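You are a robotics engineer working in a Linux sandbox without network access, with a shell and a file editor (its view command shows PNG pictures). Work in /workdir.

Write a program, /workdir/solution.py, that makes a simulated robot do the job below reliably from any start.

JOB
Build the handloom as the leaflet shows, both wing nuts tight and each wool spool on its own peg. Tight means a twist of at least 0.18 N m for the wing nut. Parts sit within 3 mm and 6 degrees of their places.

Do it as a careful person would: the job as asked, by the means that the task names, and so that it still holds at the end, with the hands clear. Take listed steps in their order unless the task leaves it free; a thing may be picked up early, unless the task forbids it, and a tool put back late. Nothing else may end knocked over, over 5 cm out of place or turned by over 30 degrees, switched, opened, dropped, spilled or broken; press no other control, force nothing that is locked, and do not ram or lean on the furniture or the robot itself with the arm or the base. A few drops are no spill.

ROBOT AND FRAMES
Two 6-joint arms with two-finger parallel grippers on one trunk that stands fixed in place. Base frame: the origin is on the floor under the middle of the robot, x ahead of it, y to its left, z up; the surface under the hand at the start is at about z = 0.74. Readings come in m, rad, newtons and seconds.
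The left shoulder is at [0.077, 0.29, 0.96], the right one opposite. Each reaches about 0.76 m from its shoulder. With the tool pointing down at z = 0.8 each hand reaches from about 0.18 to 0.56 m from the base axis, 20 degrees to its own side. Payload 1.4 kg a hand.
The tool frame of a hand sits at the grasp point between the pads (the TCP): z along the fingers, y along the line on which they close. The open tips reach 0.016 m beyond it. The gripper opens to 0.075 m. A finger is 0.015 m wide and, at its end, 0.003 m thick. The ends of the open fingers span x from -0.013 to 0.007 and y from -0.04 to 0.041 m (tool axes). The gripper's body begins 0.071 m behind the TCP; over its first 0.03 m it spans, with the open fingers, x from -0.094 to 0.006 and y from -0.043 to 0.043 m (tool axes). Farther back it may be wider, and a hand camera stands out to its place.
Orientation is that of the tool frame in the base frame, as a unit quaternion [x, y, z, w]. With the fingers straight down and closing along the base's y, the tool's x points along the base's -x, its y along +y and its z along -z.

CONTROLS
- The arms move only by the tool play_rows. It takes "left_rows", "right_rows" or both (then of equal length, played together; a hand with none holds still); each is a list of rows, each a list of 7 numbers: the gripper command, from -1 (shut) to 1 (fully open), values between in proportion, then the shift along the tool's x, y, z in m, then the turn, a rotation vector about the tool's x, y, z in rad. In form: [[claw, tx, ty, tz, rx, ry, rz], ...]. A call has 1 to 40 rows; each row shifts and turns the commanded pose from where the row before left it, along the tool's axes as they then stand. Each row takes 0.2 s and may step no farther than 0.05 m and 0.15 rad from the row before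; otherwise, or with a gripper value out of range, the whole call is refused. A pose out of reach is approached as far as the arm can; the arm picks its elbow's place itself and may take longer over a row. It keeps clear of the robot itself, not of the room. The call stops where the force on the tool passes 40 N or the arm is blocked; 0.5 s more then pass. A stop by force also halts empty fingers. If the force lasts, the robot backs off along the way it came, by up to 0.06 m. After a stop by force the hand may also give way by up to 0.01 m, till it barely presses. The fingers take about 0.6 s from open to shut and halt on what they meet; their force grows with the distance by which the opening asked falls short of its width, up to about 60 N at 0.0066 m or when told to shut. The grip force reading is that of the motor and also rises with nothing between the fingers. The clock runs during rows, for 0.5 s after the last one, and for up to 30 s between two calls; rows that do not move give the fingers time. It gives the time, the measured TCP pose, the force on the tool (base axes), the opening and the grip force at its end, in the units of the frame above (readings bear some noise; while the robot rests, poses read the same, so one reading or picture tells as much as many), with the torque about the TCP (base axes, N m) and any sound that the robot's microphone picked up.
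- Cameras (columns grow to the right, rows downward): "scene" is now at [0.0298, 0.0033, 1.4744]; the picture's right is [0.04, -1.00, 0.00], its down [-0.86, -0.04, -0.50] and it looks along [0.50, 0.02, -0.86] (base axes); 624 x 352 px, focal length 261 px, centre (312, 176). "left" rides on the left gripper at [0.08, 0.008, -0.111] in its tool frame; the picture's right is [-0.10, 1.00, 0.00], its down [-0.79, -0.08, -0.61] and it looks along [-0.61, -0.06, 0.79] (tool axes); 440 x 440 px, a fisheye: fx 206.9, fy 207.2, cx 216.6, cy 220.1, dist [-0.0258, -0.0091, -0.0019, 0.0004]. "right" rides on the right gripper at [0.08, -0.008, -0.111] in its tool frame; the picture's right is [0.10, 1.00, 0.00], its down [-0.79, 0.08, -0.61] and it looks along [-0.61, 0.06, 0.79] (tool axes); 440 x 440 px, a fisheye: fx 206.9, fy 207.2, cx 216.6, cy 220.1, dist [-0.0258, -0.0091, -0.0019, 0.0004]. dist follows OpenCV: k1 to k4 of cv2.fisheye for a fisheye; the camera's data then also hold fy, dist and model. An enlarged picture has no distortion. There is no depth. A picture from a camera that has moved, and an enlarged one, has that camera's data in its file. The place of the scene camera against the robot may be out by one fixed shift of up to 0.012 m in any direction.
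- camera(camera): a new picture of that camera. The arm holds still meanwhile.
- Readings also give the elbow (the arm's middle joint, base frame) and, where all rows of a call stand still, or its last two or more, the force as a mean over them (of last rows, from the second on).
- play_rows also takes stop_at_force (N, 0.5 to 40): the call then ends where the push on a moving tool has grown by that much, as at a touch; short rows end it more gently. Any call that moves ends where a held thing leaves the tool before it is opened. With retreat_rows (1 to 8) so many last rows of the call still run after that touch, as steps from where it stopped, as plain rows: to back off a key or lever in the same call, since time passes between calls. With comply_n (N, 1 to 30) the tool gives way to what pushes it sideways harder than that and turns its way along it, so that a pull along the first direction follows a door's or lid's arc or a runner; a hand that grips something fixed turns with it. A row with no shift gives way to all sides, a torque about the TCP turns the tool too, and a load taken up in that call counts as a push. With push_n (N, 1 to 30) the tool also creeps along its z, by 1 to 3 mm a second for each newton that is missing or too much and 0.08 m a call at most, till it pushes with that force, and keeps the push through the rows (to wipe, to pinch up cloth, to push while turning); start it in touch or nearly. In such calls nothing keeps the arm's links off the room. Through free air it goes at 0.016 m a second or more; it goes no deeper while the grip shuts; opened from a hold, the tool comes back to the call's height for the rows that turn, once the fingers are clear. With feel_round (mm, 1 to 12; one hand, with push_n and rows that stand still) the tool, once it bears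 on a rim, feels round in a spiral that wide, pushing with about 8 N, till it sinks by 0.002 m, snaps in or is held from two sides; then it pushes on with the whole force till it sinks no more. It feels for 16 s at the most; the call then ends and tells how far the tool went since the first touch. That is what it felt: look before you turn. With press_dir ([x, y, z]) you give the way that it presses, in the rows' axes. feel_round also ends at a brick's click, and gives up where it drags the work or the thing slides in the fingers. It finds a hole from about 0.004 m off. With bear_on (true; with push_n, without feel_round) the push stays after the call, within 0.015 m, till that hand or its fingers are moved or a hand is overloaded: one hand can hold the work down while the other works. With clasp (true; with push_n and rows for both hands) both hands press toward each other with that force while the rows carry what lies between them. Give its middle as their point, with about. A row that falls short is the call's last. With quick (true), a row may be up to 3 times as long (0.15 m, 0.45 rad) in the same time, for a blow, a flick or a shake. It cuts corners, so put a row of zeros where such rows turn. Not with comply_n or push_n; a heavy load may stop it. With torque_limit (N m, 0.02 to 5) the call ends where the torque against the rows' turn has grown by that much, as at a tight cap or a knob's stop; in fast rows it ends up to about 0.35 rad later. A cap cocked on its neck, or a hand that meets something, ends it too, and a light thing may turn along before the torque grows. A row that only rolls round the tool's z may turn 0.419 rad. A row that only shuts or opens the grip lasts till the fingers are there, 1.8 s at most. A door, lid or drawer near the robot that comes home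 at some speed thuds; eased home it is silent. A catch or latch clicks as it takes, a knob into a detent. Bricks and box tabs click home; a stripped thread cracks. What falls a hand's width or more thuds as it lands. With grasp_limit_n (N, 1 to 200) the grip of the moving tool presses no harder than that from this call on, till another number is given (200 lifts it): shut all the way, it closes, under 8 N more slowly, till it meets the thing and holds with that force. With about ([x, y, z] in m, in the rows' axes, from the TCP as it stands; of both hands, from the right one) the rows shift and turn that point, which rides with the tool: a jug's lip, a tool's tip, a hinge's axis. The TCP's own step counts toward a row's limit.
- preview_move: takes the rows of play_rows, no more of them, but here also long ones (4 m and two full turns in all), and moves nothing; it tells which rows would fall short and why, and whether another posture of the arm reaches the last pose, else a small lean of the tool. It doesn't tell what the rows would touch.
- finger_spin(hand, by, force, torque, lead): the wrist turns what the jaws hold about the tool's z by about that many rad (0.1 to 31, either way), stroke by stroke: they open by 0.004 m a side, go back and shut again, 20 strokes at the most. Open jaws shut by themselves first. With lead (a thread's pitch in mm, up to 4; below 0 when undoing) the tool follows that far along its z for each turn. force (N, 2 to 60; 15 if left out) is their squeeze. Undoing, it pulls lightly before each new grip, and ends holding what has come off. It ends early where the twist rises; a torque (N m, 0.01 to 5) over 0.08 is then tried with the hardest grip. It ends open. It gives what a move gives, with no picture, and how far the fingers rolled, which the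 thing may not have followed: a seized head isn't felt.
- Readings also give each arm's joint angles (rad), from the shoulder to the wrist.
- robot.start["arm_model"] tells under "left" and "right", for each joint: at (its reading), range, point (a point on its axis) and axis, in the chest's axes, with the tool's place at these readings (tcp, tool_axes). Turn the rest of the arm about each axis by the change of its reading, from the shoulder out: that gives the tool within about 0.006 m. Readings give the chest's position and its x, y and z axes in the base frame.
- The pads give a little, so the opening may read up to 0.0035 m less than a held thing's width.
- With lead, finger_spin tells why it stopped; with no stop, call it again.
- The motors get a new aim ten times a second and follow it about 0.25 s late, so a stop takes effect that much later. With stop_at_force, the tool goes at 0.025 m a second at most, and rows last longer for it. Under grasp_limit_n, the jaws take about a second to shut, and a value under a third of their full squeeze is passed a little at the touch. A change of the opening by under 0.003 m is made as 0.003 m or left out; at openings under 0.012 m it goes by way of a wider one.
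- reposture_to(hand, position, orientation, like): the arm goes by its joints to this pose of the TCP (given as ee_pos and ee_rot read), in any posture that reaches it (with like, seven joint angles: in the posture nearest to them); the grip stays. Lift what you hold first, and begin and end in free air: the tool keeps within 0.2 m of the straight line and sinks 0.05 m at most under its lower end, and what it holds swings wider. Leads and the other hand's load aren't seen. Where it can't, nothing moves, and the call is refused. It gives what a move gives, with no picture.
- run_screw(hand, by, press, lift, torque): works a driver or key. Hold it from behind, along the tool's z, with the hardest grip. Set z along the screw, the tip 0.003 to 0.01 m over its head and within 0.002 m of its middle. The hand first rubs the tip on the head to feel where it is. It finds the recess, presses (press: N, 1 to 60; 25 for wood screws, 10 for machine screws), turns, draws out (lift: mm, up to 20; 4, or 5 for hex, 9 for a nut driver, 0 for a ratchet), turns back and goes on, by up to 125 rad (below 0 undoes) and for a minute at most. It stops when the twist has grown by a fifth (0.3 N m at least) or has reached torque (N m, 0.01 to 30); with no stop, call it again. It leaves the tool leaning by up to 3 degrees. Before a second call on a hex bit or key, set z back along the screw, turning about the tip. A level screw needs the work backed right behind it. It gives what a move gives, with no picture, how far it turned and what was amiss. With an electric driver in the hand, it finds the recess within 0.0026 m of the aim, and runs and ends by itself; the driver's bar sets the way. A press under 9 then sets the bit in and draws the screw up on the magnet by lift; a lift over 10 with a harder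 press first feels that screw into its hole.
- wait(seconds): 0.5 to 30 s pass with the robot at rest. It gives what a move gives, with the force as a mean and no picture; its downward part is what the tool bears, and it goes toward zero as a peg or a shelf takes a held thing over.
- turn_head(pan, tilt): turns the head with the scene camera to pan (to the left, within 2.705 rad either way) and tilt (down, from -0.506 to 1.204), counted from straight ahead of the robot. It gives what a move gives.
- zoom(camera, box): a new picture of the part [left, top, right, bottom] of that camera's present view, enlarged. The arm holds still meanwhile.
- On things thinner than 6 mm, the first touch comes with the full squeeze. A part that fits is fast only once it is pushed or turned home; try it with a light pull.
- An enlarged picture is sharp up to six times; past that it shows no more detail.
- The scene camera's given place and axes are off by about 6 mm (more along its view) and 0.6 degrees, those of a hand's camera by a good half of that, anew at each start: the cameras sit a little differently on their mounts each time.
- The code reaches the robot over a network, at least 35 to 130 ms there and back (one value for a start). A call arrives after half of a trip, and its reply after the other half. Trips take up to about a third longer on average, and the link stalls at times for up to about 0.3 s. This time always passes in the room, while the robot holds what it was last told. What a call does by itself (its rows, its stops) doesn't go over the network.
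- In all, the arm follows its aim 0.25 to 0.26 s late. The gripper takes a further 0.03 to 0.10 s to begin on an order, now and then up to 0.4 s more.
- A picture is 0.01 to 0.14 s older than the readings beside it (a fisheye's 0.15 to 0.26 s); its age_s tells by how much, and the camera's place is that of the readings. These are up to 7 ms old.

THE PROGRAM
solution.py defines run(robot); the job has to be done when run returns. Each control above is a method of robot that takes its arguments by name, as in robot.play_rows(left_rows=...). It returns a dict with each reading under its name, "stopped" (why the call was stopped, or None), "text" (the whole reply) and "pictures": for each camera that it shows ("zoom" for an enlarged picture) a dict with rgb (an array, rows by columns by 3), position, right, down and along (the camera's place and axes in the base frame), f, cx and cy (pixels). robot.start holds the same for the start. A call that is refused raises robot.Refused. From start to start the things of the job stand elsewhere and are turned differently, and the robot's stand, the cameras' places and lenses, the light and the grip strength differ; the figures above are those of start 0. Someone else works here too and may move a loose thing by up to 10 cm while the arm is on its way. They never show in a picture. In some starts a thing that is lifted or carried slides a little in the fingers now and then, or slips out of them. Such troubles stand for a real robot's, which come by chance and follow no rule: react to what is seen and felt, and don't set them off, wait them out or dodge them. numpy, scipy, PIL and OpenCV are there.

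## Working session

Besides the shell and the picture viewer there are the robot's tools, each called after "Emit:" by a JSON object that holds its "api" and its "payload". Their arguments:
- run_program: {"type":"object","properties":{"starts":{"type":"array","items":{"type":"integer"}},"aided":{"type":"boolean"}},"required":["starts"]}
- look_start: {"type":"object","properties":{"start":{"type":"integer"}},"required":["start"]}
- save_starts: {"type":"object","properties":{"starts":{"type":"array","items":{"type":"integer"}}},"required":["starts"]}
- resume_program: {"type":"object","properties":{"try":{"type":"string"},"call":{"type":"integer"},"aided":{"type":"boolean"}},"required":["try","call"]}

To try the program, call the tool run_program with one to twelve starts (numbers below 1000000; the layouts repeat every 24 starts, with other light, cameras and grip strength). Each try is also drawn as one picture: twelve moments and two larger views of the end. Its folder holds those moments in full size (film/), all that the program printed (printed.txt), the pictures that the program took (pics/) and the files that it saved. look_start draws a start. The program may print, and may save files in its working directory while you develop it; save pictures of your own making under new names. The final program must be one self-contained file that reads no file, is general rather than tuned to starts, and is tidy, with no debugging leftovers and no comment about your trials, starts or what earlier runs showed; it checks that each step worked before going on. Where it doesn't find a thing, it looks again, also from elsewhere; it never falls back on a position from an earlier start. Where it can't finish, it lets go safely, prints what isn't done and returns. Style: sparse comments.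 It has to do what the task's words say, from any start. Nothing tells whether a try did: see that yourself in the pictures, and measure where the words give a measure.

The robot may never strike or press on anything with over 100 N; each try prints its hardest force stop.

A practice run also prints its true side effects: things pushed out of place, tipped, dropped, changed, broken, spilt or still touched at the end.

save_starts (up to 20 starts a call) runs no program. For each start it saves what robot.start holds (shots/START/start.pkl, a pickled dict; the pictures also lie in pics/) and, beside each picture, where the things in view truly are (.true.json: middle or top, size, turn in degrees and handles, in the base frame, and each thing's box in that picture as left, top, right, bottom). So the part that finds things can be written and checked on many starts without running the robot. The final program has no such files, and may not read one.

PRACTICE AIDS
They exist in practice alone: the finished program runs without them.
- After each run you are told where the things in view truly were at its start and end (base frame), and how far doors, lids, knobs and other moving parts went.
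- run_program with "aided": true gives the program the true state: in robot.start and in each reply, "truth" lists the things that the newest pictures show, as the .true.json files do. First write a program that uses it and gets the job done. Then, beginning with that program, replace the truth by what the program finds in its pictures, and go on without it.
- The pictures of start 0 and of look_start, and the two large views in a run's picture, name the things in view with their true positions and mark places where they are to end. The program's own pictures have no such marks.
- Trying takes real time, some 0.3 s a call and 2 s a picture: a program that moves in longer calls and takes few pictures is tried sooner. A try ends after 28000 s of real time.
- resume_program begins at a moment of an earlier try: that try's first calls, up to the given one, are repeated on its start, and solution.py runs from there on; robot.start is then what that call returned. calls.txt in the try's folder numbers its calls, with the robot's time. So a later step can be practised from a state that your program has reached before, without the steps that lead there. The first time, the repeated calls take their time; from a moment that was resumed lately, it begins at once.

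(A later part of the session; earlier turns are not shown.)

```bash
cd /workdir; cat src/a_geom.py src/b_kit.py
```

```text
import copy
import itertools

import cv2
import numpy as np
from scipy.optimize import linear_sum_assignment
from scipy.sparse.csgraph import dijkstra
from scipy.spatial import ConvexHull
from scipy.spatial.transform import Rotation

MM = 1e-3
DEG = np.pi / 180
EX, EY, EZ = np.eye(3)


# ---------------------------------------------------------------- poses

def skew(v):
    return np.cross(np.eye(3), np.asarray(v, float)[..., None, :])


def rot(v):
    a = np.linalg.norm(v, axis=-1)[..., None, None] + 1e-12
    K = skew(v) / a
    return np.eye(3) + np.sin(a) * K + (1 - np.cos(a)) * K @ K


def rotvec(R):
    return Rotation.from_matrix(R).as_rotvec()


def pose(p=(0, 0, 0), R=None, yaw=0.0):
    R = rot(np.multiply.outer(yaw, EZ)) if R is None else R
    T = np.zeros(np.broadcast_shapes(np.shape(p)[:-1], R.shape[:-2]) + (4, 4))
    T[..., :3, :3], T[..., :3, 3], T[..., 3, 3] = R, p, 1
    return T


def inv(T):
    R = T[..., :3, :3].swapaxes(-1, -2)
    return pose(-(R @ T[..., :3, 3:])[..., 0], R)


def apply(T, P):
    return np.asarray(P) @ T[:3, :3].T + T[:3, 3]


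def moved(T, d):
    """T shifted by d[:3] and turned about its own origin by d[3:], in world axes."""
    return pose(T[..., :3, 3] + d[..., :3], rot(d[..., 3:]) @ T[..., :3, :3])


def between(A, B):
    turn = rotvec(B[..., :3, :3] @ A[..., :3, :3].swapaxes(-1, -2))
    return np.concatenate([B[..., :3, 3] - A[..., :3, 3], turn], -1)


def turned(axis, angle, about=(0, 0, 0)):
    R = rot(np.multiply.outer(angle, axis))
    return pose(about - R @ about, R)


def yaws(n):
    return turned(EZ, np.arange(n) * 2 * np.pi / n)


def raised(T, dz):
    return pose(np.multiply.outer(dz, EZ)) @ T


def yaw_of(T):
    return np.arctan2(T[1, 0], T[0, 0])


def tilt_of(T):
    return np.arccos(np.clip(T[2, 2], -1, 1))


def wrap(a, period=2 * np.pi):
    return (a + period / 2) % period - period / 2


def norm(v):
    return float(np.linalg.norm(v))


# ---------------------------------------------------------------- shapes (sizes in mm)

def box(x0, x1, y0, y1, z0, z1):
    return np.array(list(itertools.product((x0, x1), (y0, y1), (z0, z1))), float)


def squares(*profile):
    return np.vstack([box(-side / 2, side / 2, -side / 2, side / 2, z, z)[::2] for side, z in profile])


def lathe(profile, x=0.0, y=0.0, n=24):
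    a = np.arange(n) * 2 * np.pi / n
    return np.vstack([np.c_[x + r * np.cos(a), y + r * np.sin(a), np.full(n, z)] for r, z in profile])


def pierced(x0, x1, y0, y1, z0, z1, hx, hys, side):
    """A slab with square holes in a row along y, as boxes."""
    h = side / 2
    cuts = [y0] + [y + s for y in hys for s in (-h, h)] + [y1]
    return ([box(x0, hx - h, y0, y1, z0, z1), box(hx + h, x1, y0, y1, z0, z1)]
            + [box(hx - h, hx + h, a, b, z0, z1) for a, b in zip(cuts[::2], cuts[1::2])])


class Shape:
    """A union of convex solids, with points along the edges that a camera can see."""

    def __init__(self, solids, rims=(), step=1.5, hidden=(), skin=None, grow=0.0):
        planes, edges, faces = [], [], []
        for k, pts in enumerate(list(solids) + list(hidden)):
            hull = ConvexHull(pts * MM)
            eq = hull.equations
            planes.append(eq[np.unique(eq.round(5) + 0.0, axis=0, return_index=True)[1]])
            faces += list(hull.points[hull.simplices])
            for i, near in enumerate(hull.neighbors if k < len(solids) else ()):
                for j in near:
                    if j > i and eq[i, :3] @ eq[j, :3] < 0.9999:
                        a, b = hull.points[np.intersect1d(hull.simplices[i], hull.simplices[j])]
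                        edges.append((a, b, eq[i, :3], eq[j, :3]))
        for x, y, z, r in rims:
            ring = lathe([(r, z)], x, y) * MM
            edges += [(a, b, EZ, EZ) for a, b in zip(ring, np.roll(ring, 1, 0))]
        self.planes, self.grow = np.vstack(planes), grow * MM
        self.first = np.cumsum([0] + [len(p) for p in planes[:-1]])
        self.solids = [pts * MM for pts in list(solids) + list(hidden)]
        self.corners = np.vstack(self.solids)
        self.middle = (self.corners.min(0) + self.corners.max(0)) / 2
        self.half = self.corners.max(0) - self.middle
        self.radius = np.linalg.norm(self.corners - self.middle, axis=1).max()
        if skin:
            self.skin = self.cover(faces, skin * MM)
        rows = []
        for a, b, n1, n2 in edges:
            n = max(1, round(norm(b - a) / (step * MM)))
            rows += [np.r_[a + (b - a) * (i + 0.5) / n, (b - a) / n, n1, n2] for i in range(n)]
        P, T, N1, N2 = np.split(np.array(rows).reshape(-1, 12), 4, axis=1)
        cos = (N1 * N2).sum(1)
        rim = cos > 0.9999
        side1, side2, beyond = (self.distance(P + d * 2e-4) < 0 for d in (N1 - N2, N2 - N1, N1 + N2))
        hollow = beyond & (side1 != side2) & (abs(cos) < 0.1)
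        N1, N2 = np.where((hollow & side1)[:, None], -N1, N1), np.where((hollow & side2)[:, None], -N2, N2)
        keep = rim | hollow | ~(side1 | side2 | beyond)
        self.P, self.T, self.N1, self.N2 = P[keep], T[keep], N1[keep], N2[keep]
        self.rim, self.hollow, self.sharp = rim[keep], hollow[keep], cos[keep] < 0.6
        self.rank = np.arange(len(self.P)) * 0.6180339887 % 1

    def cover(self, faces, step):
        """Points about a step apart all over the faces."""
        P = [self.corners]
        for face in faces:
            n = int(2 * np.ptp(face, axis=0).max() / step) + 1
            a, b = np.array(np.triu_indices(n + 1)) / n
            P.append(np.c_[a, b - a, 1 - b] @ face)
        P = np.vstack(P)
        P = P[np.unique(np.rint((P - self.middle) / step), axis=0, return_index=True)[1]]
        return P[self.distance(P) > -0.5 * MM]

    def distance(self, P):
        """A lower bound on the distance of points (in the shape's frame) from it."""
        d = P @ self.planes[:, :3].T + self.planes[:, 3]
        return np.maximum.reduceat(d, self.first, axis=1).min(1)

    def hides(self, eye, P, grow=0.0):
        d = P - eye
        t = np.clip(d @ (self.middle - eye) / (d * d).sum(1), 0, 1)
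        near = np.flatnonzero(np.linalg.norm(eye + t[:, None] * d - self.middle, axis=1) < self.radius + grow)
        out = np.zeros(len(P), bool)
        if len(near):
            rate = d[near] @ self.planes[:, :3].T
            t = (grow - self.planes[:, :3] @ eye - self.planes[:, 3]) / np.where(abs(rate) < 1e-12, 1e-12, rate)
            enter = np.maximum.reduceat(np.where(rate < 0, t, 0), self.first, axis=1)
            leave = np.minimum.reduceat(np.where(rate >= 0, t, 1), self.first, axis=1)
            out[near] = (enter < leave).any(1)
        return out


# ---------------------------------------------------------------- the kit
# Each part's frame has z up and x away from the robot, as it stands in the finished loom.

TABLE, FLOOR = 0.74, 0.746
POSTS, PEGS = (-100, 100), (-99, -33, 33, 99)


def kit_shapes():
    def section(side, z0, z1):
        return squares((side, z0), (side, z1 - 1.5), (side - 2.1, z1))

    def prong(back, face):
        return np.vstack([box(back, face, -8, 8, 7.4, 18.1), box(back, face + 1.6 * np.sign(back - face), -8, 8, 7.4, 20.7)])

    def bar(half):
        return lathe([(4.7, -half), (4.7, half)], n=16)

    a = np.arange(16) * np.pi / 8
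    oval = np.c_[9 * np.cos(a), 5.25 * np.sin(a)] @ rot(EZ * 54 * DEG)[:2, :2].T + [13.2, 10.7]
    wing = np.vstack([np.c_[oval[:, 0], np.full(16, y), oval[:, 1]] for y in (-1.8, 1.8)])
    slope = rot(EY * 30 * DEG)
    return {
        "base": Shape(pierced(-75, 75, -135, 135, 0, 25.7, 40, POSTS, 16.8)
                      + [lathe([(3.9, 25.7), (3.9, 54.5), (2.6, 55.8)], -46.1, y) for y in PEGS]),
        "post": Shape([squares((13.8, 0), (15.8, 1.5), (15.8, 19.6)), section(25.7, 19.6, 33.7), section(21, 33.7, 104),
                       section(15.7, 104, 168), lathe([(3.9, 168), (3.9, 196.8), (3, 198)])], step=1, skin=4),
        "lower beam": Shape(pierced(-17, 17, -125, 125, 0, 21.7, 0, POSTS, 22.6), skin=6),
        "top beam": Shape([box(-17, 17, -125, 125, 0, 15.8)], [(0, y, 15.8, 5.1) for y in POSTS], skin=6),
        "bracket": Shape(pierced(-15.9, 15.9, -15.9, 15.9, 0, 15.6, 0, (0,), 16.8)
                         + [box(-50, -15.9, -8, 8, 0, 7.4), prong(-22.2, -27.3), prong(-50, -43.3)], step=1, skin=4),
        "rod": Shape([lathe([(6, -125), (7, -124), (7, 124), (6, 125)])[:, [1, 2, 0]]], skin=5),
        "spool": Shape([lathe([(14.3, 1.9), (18.6, 8), (18.6, 42), (14.3, 48.1)], n=32), lathe([(14, 0), (14, 50)], n=32)],
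                       [(0, 0, 48.9, 4.6)], step=1, skin=5),
        "nut": Shape([lathe([(8.6, 0), (8.6, 10.7)]), wing, wing * [-1, 1, 1]], [(0, 0, 10.7, 4.3)], step=1, skin=3),
        "racks": Shape([box(25.2, 144.9, -222, -178.1, 6, 26.4)] + [box(28, 139.6, y - 4.8, y + 4.8, 6, 13.5) for y in (-75, 75)]
                       + [box(x - 4.7, x + 4.7, -333, -307, 6, 15.3) for x in (-75.5, 75.5)], step=2),
        "tray": Shape([bar(335)[:, [0, 2, 1]] + [x, 0, 9.1] for x in (-170.8, 170.8)]
                      + [bar(140)[:, [2, 0, 1]] + [0, y, 9.1] for y in (-366, 366)], step=5,
                      hidden=[lathe([(4.7, 0), (4.7, 13.8)], x * (140 + 31 * np.cos(t)), y * (335 + 31 * np.sin(t)), 8)
                              for x in (-1, 1) for y in (-1, 1) for t in np.arange(1, 5) * np.pi / 10]),
        "floor": Shape([], hidden=[box(-172, 172, -367, 367, 0, 6)]),
        "leaflet": Shape([box(0, 2, -211, 211, 3, 303) @ slope.T, box(-0.6, 0, -163, -38.5, 14, 82.5) @ slope.T], step=3,
                         hidden=[np.vstack([box(20, 195, -205, 205, 0, 1), box(150, 151, -205, 205, 240, 241)])]),
    }


SHAPES = kit_shapes()


# ---------------------------------------------------------------- the robot's shape

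def finger(side):
    def section(z, x, inner, outer, taper=0.0):
        return np.array([[6.2 - (z - 14) / 55, inner, z], [6.2 - (z - 14) / 55, outer, z],
                         [x, inner * 0.65, z], [x, outer - taper, z]]) * [1, side, 1]

    cuts = [section(14, -5.3, 0, 2.8, 1.1), section(-12.5, -29, 1.4, 7.2, 0.9), section(-28, -43, 2.7, 13.3, 0.7),
            section(-48, -66, 4, 25), section(-56, -94, 4, 29), section(-74, -94, 4, 29)]
    pieces = [np.vstack(pair) for pair in zip(cuts, cuts[1:])]
    return (Shape(pieces[:2], step=0.7, skin=2.5, grow=0.8), Shape([], hidden=pieces[2:], skin=7, grow=2))


def hand(side):
    """The gripper's body, and its camera, which sits towards `side` of the tool's y."""
    body = [box(-94, 6, -45, 45, -91, -66), lathe([(30, -91), (30, -200)], -44, 0, 12), box(-95, -70, -17, 17, -121, -91)]
    cube = box(-11, 11, -11, 11, -24, -2) @ rot(EY * -38 * DEG).T + [80, 8 * side, -111]
    stalk = np.vstack([box(-20, -19, -4, 4, -130, -120), box(80, 81, 8 * side - 4, 8 * side + 4, -127, -118)])
    return Shape([], hidden=body, skin=8, grow=2), Shape([], hidden=[cube, stalk], skin=5, grow=2)


# Upper arm, forearm and wrist, from the shoulder, with the upper arm upright and the rest level.
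LINKS = [Shape([], hidden=solids, skin=18, grow=10) for solids in (
    [box(-15, 55, -38, 38, 140, 300)],
    [box(-15, 70, -38, 38, 230, 355), box(60, 290, -32, 32, 294, 356)],
    [box(240, 345, -38, 38, 290, 358), box(295, 373, -33, 33, 355, 422)])]
FINGERS = {side: finger(side) for side in (1, -1)}
STAND = Shape([], hidden=[box(-300, 160, -425, 425, 700, 893)] + [lathe([(68, 880), (68, 1010)], 60, y, 12) for y in (-300, 300)])
TABLETOP = Shape([], hidden=[box(150, 1000, -800, 800, 700, TABLE / MM)])
```

```bash
cd /workdir; cat src/c_vision.py
```

```text
# ---------------------------------------------------------------- pictures and model fitting

class Node:
    """A frame in the world model; it may carry a shape and ride on another node."""

    def __init__(self, name, T, shape=None, parent=None):
        self.name, self.shape, self.parent = name, shape, parent
        self.T, self.points, self.match = T, 0.0, 0.0

    @property
    def T(self):
        return self.local if self.parent is None else self.parent.T @ self.local

    @T.setter
    def T(self, T):
        self.local = T if self.parent is None else inv(self.parent.T) @ T

    def ride(self, parent):
        T = self.T
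        self.parent = parent
        self.T = T

    def chain(self):
        return [self] + (self.parent.chain() if self.parent else [])

    @property
    def p(self):
        return self.T[:3, 3]


def camera_pose(pic):
    axes = np.c_[pic["right"], pic["down"], pic["along"]]
    return pose(pic["position"], Rotation.from_matrix(axes).as_matrix())


class View:
    """A picture, taken from the node `eye`."""

    def __init__(self, pic, eye):
        self.eye = eye
        self.rgb = np.asarray(pic["rgb"], np.float32)
        self.f = np.array([pic["f"], pic.get("fy", pic["f"])])
        self.c = np.array([pic["cx"], pic["cy"]]) - 0.5
        self.dist = pic.get("dist")
        self.size = np.array(self.rgb.shape[1::-1])
        self.maps = {}

    def project(self, P):
        C = apply(inv(self.eye.T), P)
        if self.dist is None:
            return C[..., :2] / np.maximum(C[..., 2:], 1e-3) * self.f + self.c
        r = np.linalg.norm(C[..., :2], axis=-1, keepdims=True) + 1e-12
        a = np.arctan2(r, C[..., 2:])
        a2 = np.minimum(a, 1.3) ** 2
        return C[..., :2] / r * a * np.polyval(np.r_[self.dist[::-1], 1], a2) * self.f + self.c

    def slope(self, P):
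        """Pixels and their derivative by the points' places."""
        uv = self.project(P)
        return uv, np.stack([self.project(P + e * 1e-5) - uv for e in np.eye(3)], -1) * 1e5

    def ray(self, uv):
        xy = (np.asarray(uv, float) - self.c) / self.f
        if self.dist is not None:
            r = np.linalg.norm(xy, axis=-1, keepdims=True) + 1e-12
            a = r
            for _ in range(6):
                a = r / np.polyval(np.r_[self.dist[::-1], 1], a * a)
            xy = xy / r * np.tan(a)
        return np.concatenate([xy, np.ones_like(xy[..., :1])], -1) @ self.eye.T[:3, :3].T

    def on_level(self, uv, z):
        d = self.ray(uv)
        return self.eye.p + d * (z - self.eye.p[2]) / d[..., 2:]

    def inside(self, uv, margin=4):
        ok = ((uv > margin) & (uv < self.size - 1 - margin)).all(-1)
        if self.dist is not None:
            ok &= np.linalg.norm(uv - self.size / 2, axis=-1) < self.size[0] / 2 - 6 - margin
        return ok

    def sample(self, uv, image=None):
        uv = np.asarray(uv, np.float32)
        flat = uv.reshape(-1, 2)
        grid = np.resize(flat, ((len(flat) + 999) // 1000, 1000, 2))
        out = cv2.remap(self.rgb if image is None else image, grid, None, cv2.INTER_LINEAR,
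                        borderMode=cv2.BORDER_REPLICATE)
        return out.reshape(grid.shape[0] * 1000, -1)[:len(flat)].reshape(uv.shape[:-1] + (-1,))

    def edge_map(self, slack):
        """Edge strength for eight directions, spread over `slack` pixels."""
        if slack not in self.maps:
            img = cv2.GaussianBlur(self.rgb, (0, 0), 0.9)
            level = img.mean(2) + 40
            gx, gy = (cv2.Sobel(img, cv2.CV_32F, a, 1 - a) / 8 for a in (1, 0))
            disc = cv2.getStructuringElement(cv2.MORPH_ELLIPSE, (2 * slack + 1,) * 2)
            layers = []
            for a in np.arange(8) * np.pi / 8:
                c, s = np.float32(np.cos(a)), np.float32(np.sin(a))
                g = np.linalg.norm(gx * c + gy * s, axis=2) - 1.5 * np.linalg.norm(gy * c - gx * s, axis=2)
                g = np.tanh(np.maximum(g / level - 0.015, 0) / 0.08)
                layers.append(cv2.GaussianBlur(cv2.dilate(g, disc), (0, 0), 0.5 * slack + 0.5))
            self.maps[slack] = np.array(layers)
        return self.maps[slack]


def overhead(views, low, high):
    """The views redrawn as one that looks straight down from their place, at 1 mm a pixel between two corners."""
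    eye = views[0].eye
    rows, columns = np.rint((np.array(high) - low) / MM).astype(int)
    cy, cx = (high - eye.p[:2]) / MM
    down = Node("overhead", pose(eye.p, -np.eye(3)[[1, 0, 2]]), parent=eye)
    top = View({"rgb": np.zeros((rows, columns, 3)), "f": (eye.p[2] - FLOOR) / MM, "cx": cx, "cy": cy}, down)
    P = top.on_level(np.stack(np.meshgrid(np.arange(columns), np.arange(rows)), -1), FLOOR)
    top.rgb = views[0].sample(views[0].project(P))
    for view in views[1:]:
        uv = view.project(P)
        inside = view.inside(uv, 1)
        top.rgb[inside] = view.sample(uv[inside])
    return top


def silhouette(view, nodes):
    mask = np.zeros(view.rgb.shape[:2], np.uint8)
    for node in nodes:
        for solid in node.shape.solids:
            uv = view.project(apply(node.T, solid)).clip(-5000, 5000)
            cv2.fillConvexPoly(mask, cv2.convexHull(np.rint(uv).astype(np.int32)), 1)
    return mask


def outline(view, nodes, blockers=(), spacing=4.0):
    """The visible edge points of nodes: per node, local points, tangents and weights."""
    out = []
    eye = view.eye.p
    for node in nodes:
        s, T = node.shape, node.T
        sight = apply(inv(T), eye) - s.P
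        sight /= np.linalg.norm(sight, axis=1, keepdims=True)
        f1, f2 = (sight * s.N1).sum(1), (sight * s.N2).sum(1)
        contour = (f1 * f2 < 0) & ~s.hollow
        i = np.flatnonzero(contour | ((s.sharp | s.rim) & (np.minimum(f1, f2) > 0.05)))
        uv = view.project(apply(T, s.P[i]))
        length = np.linalg.norm(view.project(apply(T, s.P[i] + s.T[i])) - uv, axis=1)
        i = i[view.inside(uv) & (s.rank[i] < length / spacing)]
        P = apply(T, s.P[i] + np.where(s.rim[i, None], 1e-3, 3e-4) * (s.N1[i] + s.N2[i] + sight[i]))
        for other in {node, *blockers}:
            if len(i):
                back = inv(other.T)
                seen = ~other.shape.hides(apply(back, eye), apply(back, P), other.shape.grow * (other is not node))
                i, P = i[seen], P[seen]
        if len(i):
            out.append((node, s.P[i], s.T[i], np.where(contour[i] | s.rim[i], 1.0, 0.5)))
    return out


def image_edges(view, P, T):
    uv, J = view.slope(P)
    t = np.einsum("nij,nj->ni", J, T)
    t /= np.linalg.norm(t, axis=1, keepdims=True) + 1e-12
    return uv, J, t, t[:, ::-1] * [-1, 1]


def nearest_edge(view, uv, t, n, reach):
    """Offset along n, in pixels, of the best edge within reach, and how clear it is."""
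    s = np.arange(-int(reach) - 3, int(reach) + 4)
    at = uv[:, None, None] + s[:, None, None] * n[:, None, None] + np.array([-1.5, 0, 1.5])[:, None] * t[:, None, None]
    line = view.sample(at).mean(2)
    g = np.linalg.norm(line[:, 2:] - line[:, :-2], axis=2) / 2
    lo, mid, hi = g[:, :-2], g[:, 1:-1], g[:, 2:]
    clear = np.tanh(np.maximum(mid / (line[:, 2:-2].mean(2) + 40) - 0.015, 0) / 0.1)
    at = s[2:-2] + 0.5 * (hi - lo) / np.maximum(2 * mid - lo - hi, 1e-6)
    merit = ((mid >= lo) & (mid > hi)) * clear * np.exp(-0.5 * np.minimum(abs(at) / (0.7 * reach), 9) ** 2)
    pick = np.arange(len(uv)), merit.argmax(1)
    found = merit[pick] > 0.03
    return np.where(found, at[pick], 0), found * clear[pick]


def spread(xy, z, tilt, yaw):
    """Standard deviations of a pose: mm and degrees."""
    return np.array([xy * MM, xy * MM, z * MM, tilt * DEG, tilt * DEG, yaw * DEG])


def fit(views, nodes, free, blockers=(), reaches=(5, 3, 2, 1.5), trust=None):
    """Move the `free` nodes (node: deviations, or a 6 x k basis) till the nodes' edges lie on the pictures'.

    Each node seen gets the number of its visible edge points and the share that match; gives the free ones' covariances.
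    """
    order = sorted(free, key=lambda n: len(n.chain()))
    basis = [np.diag(free[n]) if np.ndim(free[n]) == 1 else free[n] for n in order]
    ends = np.cumsum([0] + [b.shape[1] for b in basis])
    x = np.zeros(ends[-1])
    H = np.eye(len(x))
    for node in nodes:
        node.points = node.match = 0.0
    for turn, reach in enumerate(reaches):
        if turn in (0, 2):
            seen = [(v, *o) for v in views for o in outline(v, nodes, blockers)]
        if not seen:
            break
        rows, gaps, weights, owners = [], [], [], []
        for view, node, P, T, w in seen:
            P = apply(node.T, P)
            uv, J, t, n = image_edges(view, P, T @ node.T[:3, :3].T)
            gap, clear = nearest_edge(view, uv, t, n, reach)
            g = np.einsum("ni,nij->nj", n, J)
            A = np.zeros((len(P), len(x)))
            for k, other in enumerate(order):
                sign = (other in node.chain()) - (other in view.eye.chain())
                if sign:
                    A[:, ends[k]:ends[k + 1]] = sign * np.c_[g, np.cross(P - other.p, g)] @ basis[k]
            floor = (trust or {}).get(node, 0.15 * MM) * np.linalg.norm(g, axis=1)
            rows.append(A)
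            gaps.append(gap)
            weights.append(w * clear / (0.4 ** 2 + floor ** 2) / 3)
            owners.append((node, w, clear, np.maximum(1.2, 2.5 * floor)))
        A, gap, w = np.vstack(rows), np.concatenate(gaps), np.concatenate(weights)
        dx = np.zeros_like(x)
        for scale in (reach, reach, 0.6 * reach, 0.4 * reach, 0.4 * reach):
            ww = w / (1 + ((gap - A @ dx) / scale) ** 2) ** 2
            H = A.T @ (A * ww[:, None]) + np.eye(len(x))
            dx = np.linalg.solve(H, A.T @ (ww * gap) - x)
        x += dx
        for k, node in enumerate(order):
            node.T = moved(node.T, basis[k] @ dx[ends[k]:ends[k + 1]])
        sums = {}
        left = np.split(abs(gap - A @ dx), np.cumsum([len(g) for g in gaps])[:-1])
        for (node, w, clear, near), r in zip(owners, left):
            sums[node] = sums.get(node, 0) + np.array([w.sum(), w[(r < near) & (clear > 0.15)].sum()])
        for node, (points, good) in sums.items():
            node.points, node.match = points, good / points
    cov = np.linalg.inv(H)
    return {node: b @ cov[i:j, i:j] @ b.T for node, b, i, j in zip(order, basis, ends, ends[1:])}


def agreement(nodes):
    return sum(n.points * n.match for n in nodes) / (sum(n.points for n in nodes) + 10)


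def freedom(frame, node, sizes):
    """A basis for the node's motion along and about the axes of a frame, in mm and degrees."""
    R, arm = frame[:3, :3], node.p - frame[:3, 3]
    return np.block([[R * MM, -skew(arm) @ R * DEG], [0 * R, R * DEG]]) * sizes


def sweep(view, nodes, mover, steps, blockers=(), slack=2, about=None, most=350):
    """Try the steps (n x 6) on `mover`, about a point; score how well the nodes' edges meet the picture's."""
    seen = outline(view, nodes, blockers)
    if not seen:
        return np.zeros(len(steps))
    P = np.vstack([apply(node.T, P) for node, P, _, _ in seen])
    T = np.vstack([T @ node.T[:3, :3].T for node, _, T, _ in seen])
    w = np.concatenate([o[3] for o in seen])
    pick = np.unique(np.linspace(0, len(P) - 1, most).astype(int))
    P, T, w = P[pick], T[pick], w[pick]
    uv, J, _, n = image_edges(view, P, T)
    arm = P - (mover.p if about is None else about)
    J = np.concatenate([J, np.cross(arm[:, None], J)], 2) * (-1 if mover in view.eye.chain() else 1)
    at = np.rint(uv + (steps @ J.reshape(-1, 6).T).reshape(len(steps), -1, 2)).astype(int).clip(0, view.size - 1)
    layer = np.rint(np.arctan2(n[:, 1], n[:, 0]) * 8 / np.pi).astype(int) % 8
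    return view.edge_map(slack)[layer, at[..., 1], at[..., 0]] @ w / w.sum()


def grid(*axes):
    return np.stack(np.meshgrid(*axes, indexing="ij"), -1).reshape(-1, len(axes))


def span(half, step):
    n = int(round(half / step))
    return np.arange(-n, n + 1) * step


def hunt(views, node, poses, frame, tries, blockers, toll=0.004):
    """Try a node at some poses, each with small steps along and about a frame's axes (mm, degrees); keep the best."""
    found = []
    for node.T in poses:
        steps = tries @ freedom(frame, node, 1).T
        score = np.mean([sweep(v, [node], node, steps, blockers, 3 if v.dist is None else 1) for v in views], 0)
        score -= toll * np.linalg.norm(tries, axis=1)
        found.append((score.max(), moved(node.T, steps[score.argmax()])))
    node.T = max(found, key=lambda f: f[0])[1]
```

```bash
cd /workdir; cat src/d_arm.py src/e_plan.py
```

```text
# ---------------------------------------------------------------- the arms

JOINTS = [0, 1, 3, 4, 5, 6]
LEVEL = np.array([0, 0, np.pi / 2, 0, np.pi / 2, 0])
FRICTION = np.array([0.005, 0.011, 0.007, 0.008, 0.0055, 0.006])
LIMIT = np.array([0.14, 0.14, 0.14, 0.045, 0.14, 0.14])
FULL_GAP, THIN, EMPTY = 0.075, 0.006, 0.001
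PAD = np.array([0.4, 0, 8.5]) * MM
DOWN = pose(R=np.diag([-1.0, 1.0, -1.0]))


class Chain:
    """Kinematics of one arm, with a running estimate of how the true tool lies off the joint readings."""

    def __init__(self, model, chest):
        self.zero, self.points = np.array(model["at"])[JOINTS], np.array(model["point"])[JOINTS] + chest
        self.axes = np.array(model["axis"])[JOINTS]
        self.axes /= np.linalg.norm(self.axes, axis=1, keepdims=True)
        self.low, self.high = np.array(model["range"])[JOINTS].T + [LIMIT, -LIMIT]
        self.tip = pose(model["tcp"] + chest, Rotation.from_matrix(np.transpose(model["tool_axes"])).as_matrix())
        _, tip, self.points, axes = self.unfold(LEVEL)
        self.zero, self.axes, self.tip = LEVEL, np.rint(axes), pose(tip[:3, 3], np.rint(tip[:3, :3]))
        self.points[:, 1] = self.tip[1, 3] = self.points[0, 1]
        self.shoulder = np.r_[self.points[0, :2], self.points[1, 2]]
        self.wrist = np.r_[self.points[4, :2], self.points[5, 2]]
        self.mean = np.zeros(42)
        self.cov, self.travel = np.eye(42), 0.0

    def unfold(self, q):
        """Each link's motion from the zero posture, the tool's pose, and the joints' places and axes."""
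        links, points, axes = [pose(np.zeros(np.shape(q)[:-1] + (3,)))], [], []
        for j, (point, axis) in enumerate(zip(self.points, self.axes)):
            points.append(links[-1][..., :3, :3] @ point + links[-1][..., :3, 3])
            axes.append(links[-1][..., :3, :3] @ axis)
            links.append(links[-1] @ turned(axis, q[..., j] - self.zero[j], point))
        return links[1:], links[-1] @ self.tip, np.stack(points, -2), np.stack(axes, -2)

    def jacobian(self, q):
        _, T, points, axes = self.unfold(q)
        return np.concatenate([np.cross(axes, T[..., None, :3, 3] - points), axes], -1).swapaxes(-1, -2)

    def joints(self, T):
        """The elbow-up posture for a tool pose as read, and the room in rad that it leaves to the nearest limit."""
        G = T @ inv(self.tip)
        W = G[..., :3, :3] @ self.wrist + G[..., :3, 3] - self.shoulder
        swing = np.arctan2(W[..., 1], W[..., 0])
        M = rot(np.multiply.outer(-swing, EZ)) @ G[..., :3, :3]
        dip = np.arctan2(-M[..., 2, 0], M[..., 0, 0])
        dip = wrap(dip - 1) + 1
        upper, fore = self.points[2] - self.points[1], self.points[3] - self.points[2]
        a, b, last = upper[2], np.hypot(fore[0], fore[2]), self.wrist[0] - self.points[3, 0]
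        x = np.hypot(W[..., 0], W[..., 1]) - (self.points[1] - self.shoulder)[0] - last * np.cos(dip)
        z = W[..., 2] + last * np.sin(dip)
        span = np.hypot(x, z)
        lean = np.arctan2(x, z) - np.arccos(np.clip((a * a + span ** 2 - b * b) / (2 * a * span), -1, 1))
        droop = np.arctan2(a * np.cos(lean) - z, x - a * np.sin(lean)) + np.arctan2(fore[2], fore[0])
        q = LEVEL + np.stack([swing * self.axes[0, 2], lean, droop - lean, dip - droop,
                              np.arcsin(np.clip(M[..., 1, 0], -1, 1)) * self.axes[4, 2],
                              np.arctan2(-M[..., 1, 2], M[..., 1, 1]) * self.axes[5, 0]], -1)
        room = np.minimum(q - self.low, self.high - q)
        room = np.minimum(room, room * LIMIT.max() / LIMIT).min(-1)
        return q, np.minimum(room, 18 * (a + b - span - 0.007))

    def features(self, q):
        """The tool's pose as read, and how each unknown of the error model shifts and turns it."""
        _, T, points, axes = self.unfold(q)
        p, R = T[..., :3, 3], T[..., :3, :3]
        J = np.concatenate([np.cross(axes, p[..., None, :] - points), axes], -1).swapaxes(-1, -2)
        masses = ((1.4, (points[..., 1, :] + points[..., 2, :]) / 2, 1), (1.0, (points[..., 2, :] + points[..., 3, :]) / 2, 2),
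                  (0.45, points[..., 4, :], 3), (0.4, points[..., 5, :], 4), (0.6, p + R @ [-0.04, 0, -0.1], 5))
        load = sum(9.81 * m * (np.arange(6) <= j) * (axes * np.cross(EZ, at[..., None, :] - points)).sum(-1)
                   for m, at, j in masses)
        world, mount = np.zeros_like(J) + np.eye(6), np.zeros_like(J)
        world[..., :3, 3:] = -skew(p - [0.3, 0, 0.8])
        mount[..., :3, :3] = mount[..., 3:, 3:] = R
        by_joint = (np.full(6, 0.03), load * [0.005, 0.005, 0.005, 0.02, 0.02, 0.02], np.tanh(load / 0.05) * 0.005,
                    (q - [0.4, 0.5, 1.4, 0.8, 1.57, 0]) * 0.008)
        return T, np.concatenate([J * k[..., None, :] for k in by_joint]
                                 + [world * spread(12, 5, 0.3, 0.7), mount * spread(1, 1, 0.25, 0.25),
                                    J * 0.002 + np.diag(spread(0.3, 0.3, 0, 0))], -1)

    def tool_at(self, q):
        T, F = self.features(q)
        return moved(T, F @ self.mean)

    def solve(self, T, rounds=4):
        """Joint readings that bring the true tool to T, and their room."""
        q, room = self.joints(T)
        for _ in range(rounds):
            q, room = self.joints(moved(T, -self.features(q)[1] @ self.mean))
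        return q, room

    def forget(self):
        """The last six unknowns hold only near one posture."""
        keep = np.r_[np.ones(36), np.full(6, np.exp(-0.1 - self.travel / 0.5))]
        self.travel = 0.0
        self.mean *= keep
        self.cov = self.cov * np.outer(keep, keep) + np.diag(1 - keep ** 2 + 1e-5)

    def doubt(self, q):
        F = self.features(q)[1]
        return np.linalg.cholesky(F @ self.cov @ F.T)

    def learn(self, q, T, cov):
        """Take in that the tool was seen at T, with this covariance left."""
        read, F = self.features(q)
        before = F @ self.cov @ F.T
        gain = self.cov @ F.T @ np.linalg.inv(before)
        self.mean += gain @ (between(read, T) - F @ self.mean)
        self.cov += gain @ (cov - before) @ gain.T


class Setback(Exception):
    """A step did not go as planned."""


class Missing(Setback):
    """A part is not where it should be."""


class Arm(Chain):
    def __init__(self, robot, side):
        start = robot.start
        super().__init__(start["arm_model"][side], np.array(start["chest position"]))
        self.robot, self.side, self.out = robot, side, 1 if side == "left" else -1
        self.q = np.array(start["arm_model"][side]["at"])[JOINTS]
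        self.gap, self.twist = start[side + "_finger_gap"], 0.0
        self.claw, self.parked, self.toured = 1.0, False, False
        self.held = self.anchor = self.bound = None
        self.aim, self.lag, self.rising = self.unfold(self.q)[1], np.outer([-1, 1], FRICTION), np.ones(6, bool)
        self.home = pose((0.12, 0.6 * self.out, 1.0), yaw=1.2 * self.out) @ DOWN
        self.tool = Node("tool", self.aim)
        self.eye = Node("camera", camera_pose(start["pictures"][side]), parent=self.tool)
        self.shell = hand(self.out)
        self.body = [Node("arm", T, shape, self.tool) for shape, T, _ in self.pieces(self.q, self.gap)]
        self.tips = self.body[:2]

    def hand_pieces(self, T, gap):
        """The hand's solids at tool poses T: shape, poses and the margin to keep round each."""
        jaws = {side: T @ pose(np.multiply.outer(side * np.minimum(gap, FULL_GAP) / 2, EY)) for side in (1, -1)}
        return ([(FINGERS[side][k], jaws[side], 3 * k * MM) for k in (0, 1) for side in jaws]
                + [(shape, T, 3 * MM) for shape in self.shell])

    def pieces(self, q, gap):
        links = [(shape, link @ pose(self.shoulder), 8 * MM) for shape, link in zip(LINKS, self.unfold(q)[0][1:])]
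        return self.hand_pieces(self.tool_at(q), gap) + links

    def update(self, q):
        self.travel += norm(q - self.q)
        self.q = q
        self.tool.T = self.tool_at(q)
        for node, (_, T, _) in zip(self.body, self.pieces(q, self.gap)):
            node.T = T

    def read(self, reply):
        self.gap, self.twist = reply[self.side + "_finger_gap"], reply[self.side + "_moment"][2]
        T = pose(reply[self.side + "_ee_pos"], Rotation.from_quat(reply[self.side + "_ee_rot"]).as_matrix())
        self.update(self.joints(T)[0])
        return reply["stopped"] or ("out of reach" if "out of reach" in reply["text"] else None)

    def go_home(self):
        turn = Rotation.from_matrix(self.home[:3, :3]).as_quat()
        self.read(self.robot.reposture_to(hand=self.side, position=self.home[:3, 3].tolist(), orientation=turn.tolist()))
        self.aim, self.parked = self.home, True

    def play(self, aims, **options):
        """Send the tool through poses, given as the arm reads them; gives the reason if it was stopped."""
        rows = []
        for T in aims:
            d = between(self.aim, T)
            n = int(max(norm(d[:3]) / 0.045, norm(d[3:]) / 0.14)) + 1
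            for stop in moved(self.aim, np.linspace(0, d, n + 1)[1:]):
                step = inv(self.aim) @ stop
                shift, turn = step[:3, 3].round(4), rotvec(step[:3, :3]).round(3)
                rows.append([self.claw] + shift.tolist() + turn.tolist())
                self.aim = self.aim @ pose(shift, rot(turn))
        for first in range(0, len(rows), 40):
            why = self.read(self.robot.play_rows(**{self.side + "_rows": rows[first:first + 40]}, **options))
            if why:
                self.aim = self.unfold(self.q)[1]
                return why
        return None

    def follow(self, path):
        """Take the joints through postures, each one's aim running ahead by the lag that its friction causes."""
        last, lead, aims = self.q, self.joints(self.aim)[0] - self.q, []
        for before, q in zip([self.q] + list(path), path):
            going = abs(q - last) > 0.0015
            self.rising = np.where(going, q > last, self.rising)
            ahead = np.where(going, np.where(self.rising, self.lag[1], self.lag[0]), lead)
            if abs(ahead - lead).max() > 0.004:
                aims.append(before + ahead)
            last, lead = np.where(going, q, last), ahead
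            aims.append(q + lead)
        why = self.play(list(self.unfold(np.array(aims + aims[-1:] * 2))[1]))
        if why or abs(self.q - path[-1]).max() > 0.2:
            raise Setback("the %s arm fell short: %s" % (self.side, why))

    def arrive(self, path):
        """Follow a path that ends in free air, and learn the joints' lag from where they stop."""
        self.follow(path)
        miss = 0.55 * (path[-1] - self.q).clip(-0.02, 0.02)
        self.lag += np.where([~self.rising, self.rising], miss, 0.5 * miss)

    def steps(self, a, b, step):
        """Postures from a to b that move the tool by no more than a step each."""
        T = self.unfold(np.linspace(a, b, 9))[1]
        d = between(T[:-1], T[1:])
        most = max(np.linalg.norm(d[:, :3], axis=1).max() / step, np.linalg.norm(d[:, 3:], axis=1).max() / 0.1)
        return list(np.linspace(a, b, int(8 * most) + 2)[1:])

    def postures(self, poses):
        Q, room = self.solve(poses)
        if room.min() < -0.1:
            raise Setback("out of the %s arm's reach" % self.side)
        return list(Q)

    def line(self, A, B, step):
        """Postures that take the true tool straight from A to B."""
        d = between(A, B)
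        n = int(max(norm(d[:3]) / step, norm(d[3:]) / min(8 * step, 0.1))) + 1
        return self.postures(moved(A, np.linspace(0, d, n + 1)[1:]))

    def glide(self, T, step):
        self.follow(self.line(self.tool.T, T, step))

    def approach(self, T, back):
        """Come to T from `back` away with a run-up in every joint, which makes the stop repeatable."""
        start = pose(back) @ T
        Q = np.array([self.solve(start)[0]] + self.line(start, T, 0.0026))
        way = np.where(Q[-1] - Q[0] < -0.003, -1, 1)
        spare = 0.007 * np.clip(np.linspace(1, -0.6, len(Q)), 0, 1)[:, None]
        Q = Q[-1] - way * np.maximum(way * (Q[-1] - Q), spare)
        self.arrive(self.line(self.tool.T, start, 0.008)[:-1] + [Q[0]] * 2 + list(Q[1:]))

    def jaws(self, gap, rows=2, **options):
        self.claw = float(np.clip(2 * gap / FULL_GAP - 1, -1, 1))
        self.play([self.aim] * rows, **options)

    def unclamp(self, gap):
        """Stop pressing, then open the fingers."""
        self.play([self.unfold(self.q + self.lag.mean(0))[1]])
        self.jaws(gap)

    def pictures(self, *foci):
        """A view from the hand's camera, and an enlarged one round each set of points."""
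        views = [View(self.robot.camera(camera=self.side)["pictures"][self.side], self.eye)]
        for focus in foci:
            uv = views[0].project(focus).clip(40, 400)
            half = np.clip(np.ptp(uv, axis=0).max() / 2 + 10, 45, 120)
            middle = ((uv.min(0) + uv.max(0)) / 2).clip(25 + half, 415 - half)
            frame = np.r_[middle - half, middle + half].astype(int).tolist()
            views.append(View(self.robot.zoom(camera=self.side, box=frame)["pictures"]["zoom"], self.eye))
        return views


# ---------------------------------------------------------------- clearance, paths and grasps

BACK_OFF, SPARE = 0.055, 0.012


def clearances(pieces, obstacles, cap):
    """Distances, up to cap, by posture, piece and obstacle."""
    out = np.full((len(pieces[0][1]), len(pieces), len(obstacles)), cap)
    backs = inv(np.array([node.T for node in obstacles]))
    middles, halves = (np.array([getattr(node.shape, key) for node in obstacles]) for key in ("middle", "half"))
    for i, (shape, T, margin) in enumerate(pieces):
        rel = backs[:, None] @ T
        at = rel[..., :3, :3] @ shape.middle + rel[..., :3, 3] - middles[:, None]
        near = (abs(at) - abs(rel[..., :3, :3]) @ shape.half - halves[:, None]).max(-1) < cap + margin
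        for j in np.flatnonzero(near.any(1)):
            for rows in np.array_split(np.flatnonzero(near[j]), near[j].sum() // 60 + 1):
                P = shape.skin @ rel[j, rows, :3, :3].swapaxes(1, 2) + rel[j, rows, None, :3, 3]
                close = (abs(P - middles[j]) < halves[j] + cap + margin).all(-1)
                d = np.full(close.shape, cap + margin)
                d[close] = obstacles[j].shape.distance(P[close])
                out[rows, i, j] = np.minimum(d.min(1) - margin, cap)
    return out


def clearance(arm, Q, obstacles, cap=0.025):
    pieces = arm.pieces(Q, arm.gap)
    if arm.held:
        pieces.append((arm.held.shape, arm.tool_at(Q) @ arm.held.local, 0.0))
    return clearances(pieces, obstacles, cap).min((1, 2))


def route(arm, goal, obstacles):
    """Postures from the arm's to goal with free straight ways between them."""
    ends = np.array([arm.q, goal])
    tools = arm.tool_at(ends)
    spare = np.minimum(clearance(arm, ends, obstacles), 0.025)

    def free(Q):
        away = np.linalg.norm(arm.tool_at(Q)[:, None, :3, 3] - tools[:, :3, 3], axis=2)
        need = np.minimum(0.02, (spare - 0.3 * abs(spare) - MM + 0.12 * away).min(1))
        return clearance(arm, Q, obstacles) > need

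    rng = np.random.default_rng(0)
    ladders = np.vstack([backed(T, way, np.array([[0.04], [0.09], [0.15], [0.24]])) for T in tools for way in (0, 1)])
    for count in (0, 30, 100, 250):
        share = rng.uniform(-0.3, 1.3, (4 * count, 1)).clip(0, 1)
        T = arm.tool_at(ends[0] + share * (ends[1] - ends[0]) + rng.normal(0, count / 1000, (4 * count, 6)))
        shift = rng.normal(0, 0.02 + count / 4000, (4 * count, 3)) + rng.uniform(0, 1, (4 * count, 1)) * [-0.04, 0, 0.2]
        Q, room = arm.solve(np.vstack([ladders, pose(shift) @ T]))
        Q = np.vstack([Q[room > 0][:count + 16], arm.joints(arm.home)[0]])
        Q = np.vstack([ends, Q[free(Q)]])
        low = np.maximum(1.02 - arm.tool_at(Q)[:, 2, 3], 0)
        length = np.linalg.norm((Q[:, None] - Q) * [1, 1, 1, 0.6, 0.5, 0.3], axis=2) + 0.08
        cost = length * (1 + (count > 0) * 8 * (low[:, None] + low))
        checked = set()
        for _ in range(60 + count):
            total, before = dijkstra(cost, indices=1, return_predecessors=True)
            if not np.isfinite(total[0]):
                break
            path = [0]
            while path[-1] != 1:
                path.append(before[path[-1]])
            for a, b in zip(path, path[1:]):
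                if (a, b) not in checked and not free(np.linspace(Q[a], Q[b], int(length[a, b] / 0.025) + 2)[1:-1]).all():
                    cost[a, b] = cost[b, a] = np.inf
                    break
                checked.add((a, b))
            else:
                return Q[path]
    raise Setback("no free way for the %s arm" % arm.side)


def backed(T, way, distance):
    """Tool poses drawn back along the fingers (way 0), upward (1) or between the two."""
    d = way * EZ - (1 - way) * T[..., :3, 2]
    return pose(d / np.linalg.norm(d, axis=-1, keepdims=True) * distance) @ T


class Grasps:
    """Tool poses in a part's frame, before and after the pads have squared it, with its width and a cost."""

    def __init__(self, shape, T, width, cost, square=None, gap=None):
        self.shape, self.T, self.width, self.cost = shape, T, width, cost
        self.square, self.gap = (T, width + SPARE) if square is None else (square, gap)

    def only(self, rows):
        return Grasps(self.shape, self.T[rows], self.width[rows], self.cost[rows], self.square[rows], self.gap[rows])

    def squared(self):
        return Grasps(self.shape, self.square, self.width, self.cost)

    def askew(self, tip, twist):
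        """The same grasps with the hand tipped and twisted either way about the pads."""
        turns = [np.cross(EZ, self.T[:, :3, 1]) * a + EZ * b for a, b in itertools.product({tip, -tip}, {twist, -twist})]
        T = np.vstack([moved(self.T @ pose(PAD), np.c_[0 * turn, turn]) for turn in turns]) @ pose(-PAD)
        rest = self.width, self.cost + 10 * tip + 3 * twist, self.T, self.gap + 0.012 * max(tip, twist)
        return Grasps(self.shape, T, *(np.concatenate([x] * len(turns)) for x in rest))


def rate(arm, grasps, places, height, obstacles):
    """Costs, by place and grasp, of taking or leaving a part that goes straight up or down by height; and the ways in."""
    tools = (places[:, None] @ grasps.T).reshape(-1, 4, 4)
    widths, gaps = np.tile(grasps.width, len(places)), np.tile(grasps.gap, len(places))

    def toll(alive, T, opening):
        cost = np.full(len(tools), np.inf)
        rows = np.flatnonzero(alive)
        if len(rows):
            Q, room = arm.solve(T[rows].reshape(-1, 4, 4), 2)
            room = room.reshape(len(rows), -1).min(1)
            Q, rows, room = Q.reshape(len(rows), -1, 6)[room > 0], rows[room > 0], room[room > 0]
        if len(rows):
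            d = clearances(arm.pieces(Q.reshape(-1, 6), np.repeat(opening[rows], Q.shape[1])), obstacles, 0.012)
            d = d.reshape(len(rows), Q.shape[1], -1).min(1)
            crowd = ((1 - d / 0.012) ** 4).sum(1)
            cost[rows] = np.where(d.min(1) > 1.2 * MM, 2 * np.maximum(1 - room / 0.3, 0) ** 2 + 2 * crowd, np.inf)
        return cost

    def backing(T, way):
        return np.stack([backed(T, way, BACK_OFF * k) for k in (0, 0.3, 0.65, 1)], 1)

    def fouls(way):
        """Whether the open hand meets the part itself."""
        pieces = arm.hand_pieces(backing(grasps.T, way).reshape(-1, 4, 4), np.repeat(grasps.gap, 4))
        d = clearances(pieces, [Node("part", np.eye(4), grasps.shape)], 0.002)
        return np.tile(d.reshape(len(grasps.T), -1).min(1) < 1.2 * MM, len(places))

    rises = np.linspace(0, height, int(height / 0.02) + 2)
    alive = (tools[:, 2, 2] < -0.2) & (arm.joints(tools)[1] > -0.15) & (arm.joints(raised(tools, height))[1] > -0.15)
    alive = np.isfinite(toll(alive, tools[:, None], gaps))
    shut = toll(alive, raised(tools[:, None], rises), widths)
    ways = np.array([toll(np.isfinite(shut) & ~fouls(way), backing(tools, way), gaps) + 0.1 * way for way in (0, 1)])
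    return ((shut + ways.min(0)) / 2).reshape(len(places), -1), ways.argmin(0).reshape(len(places), -1)
```

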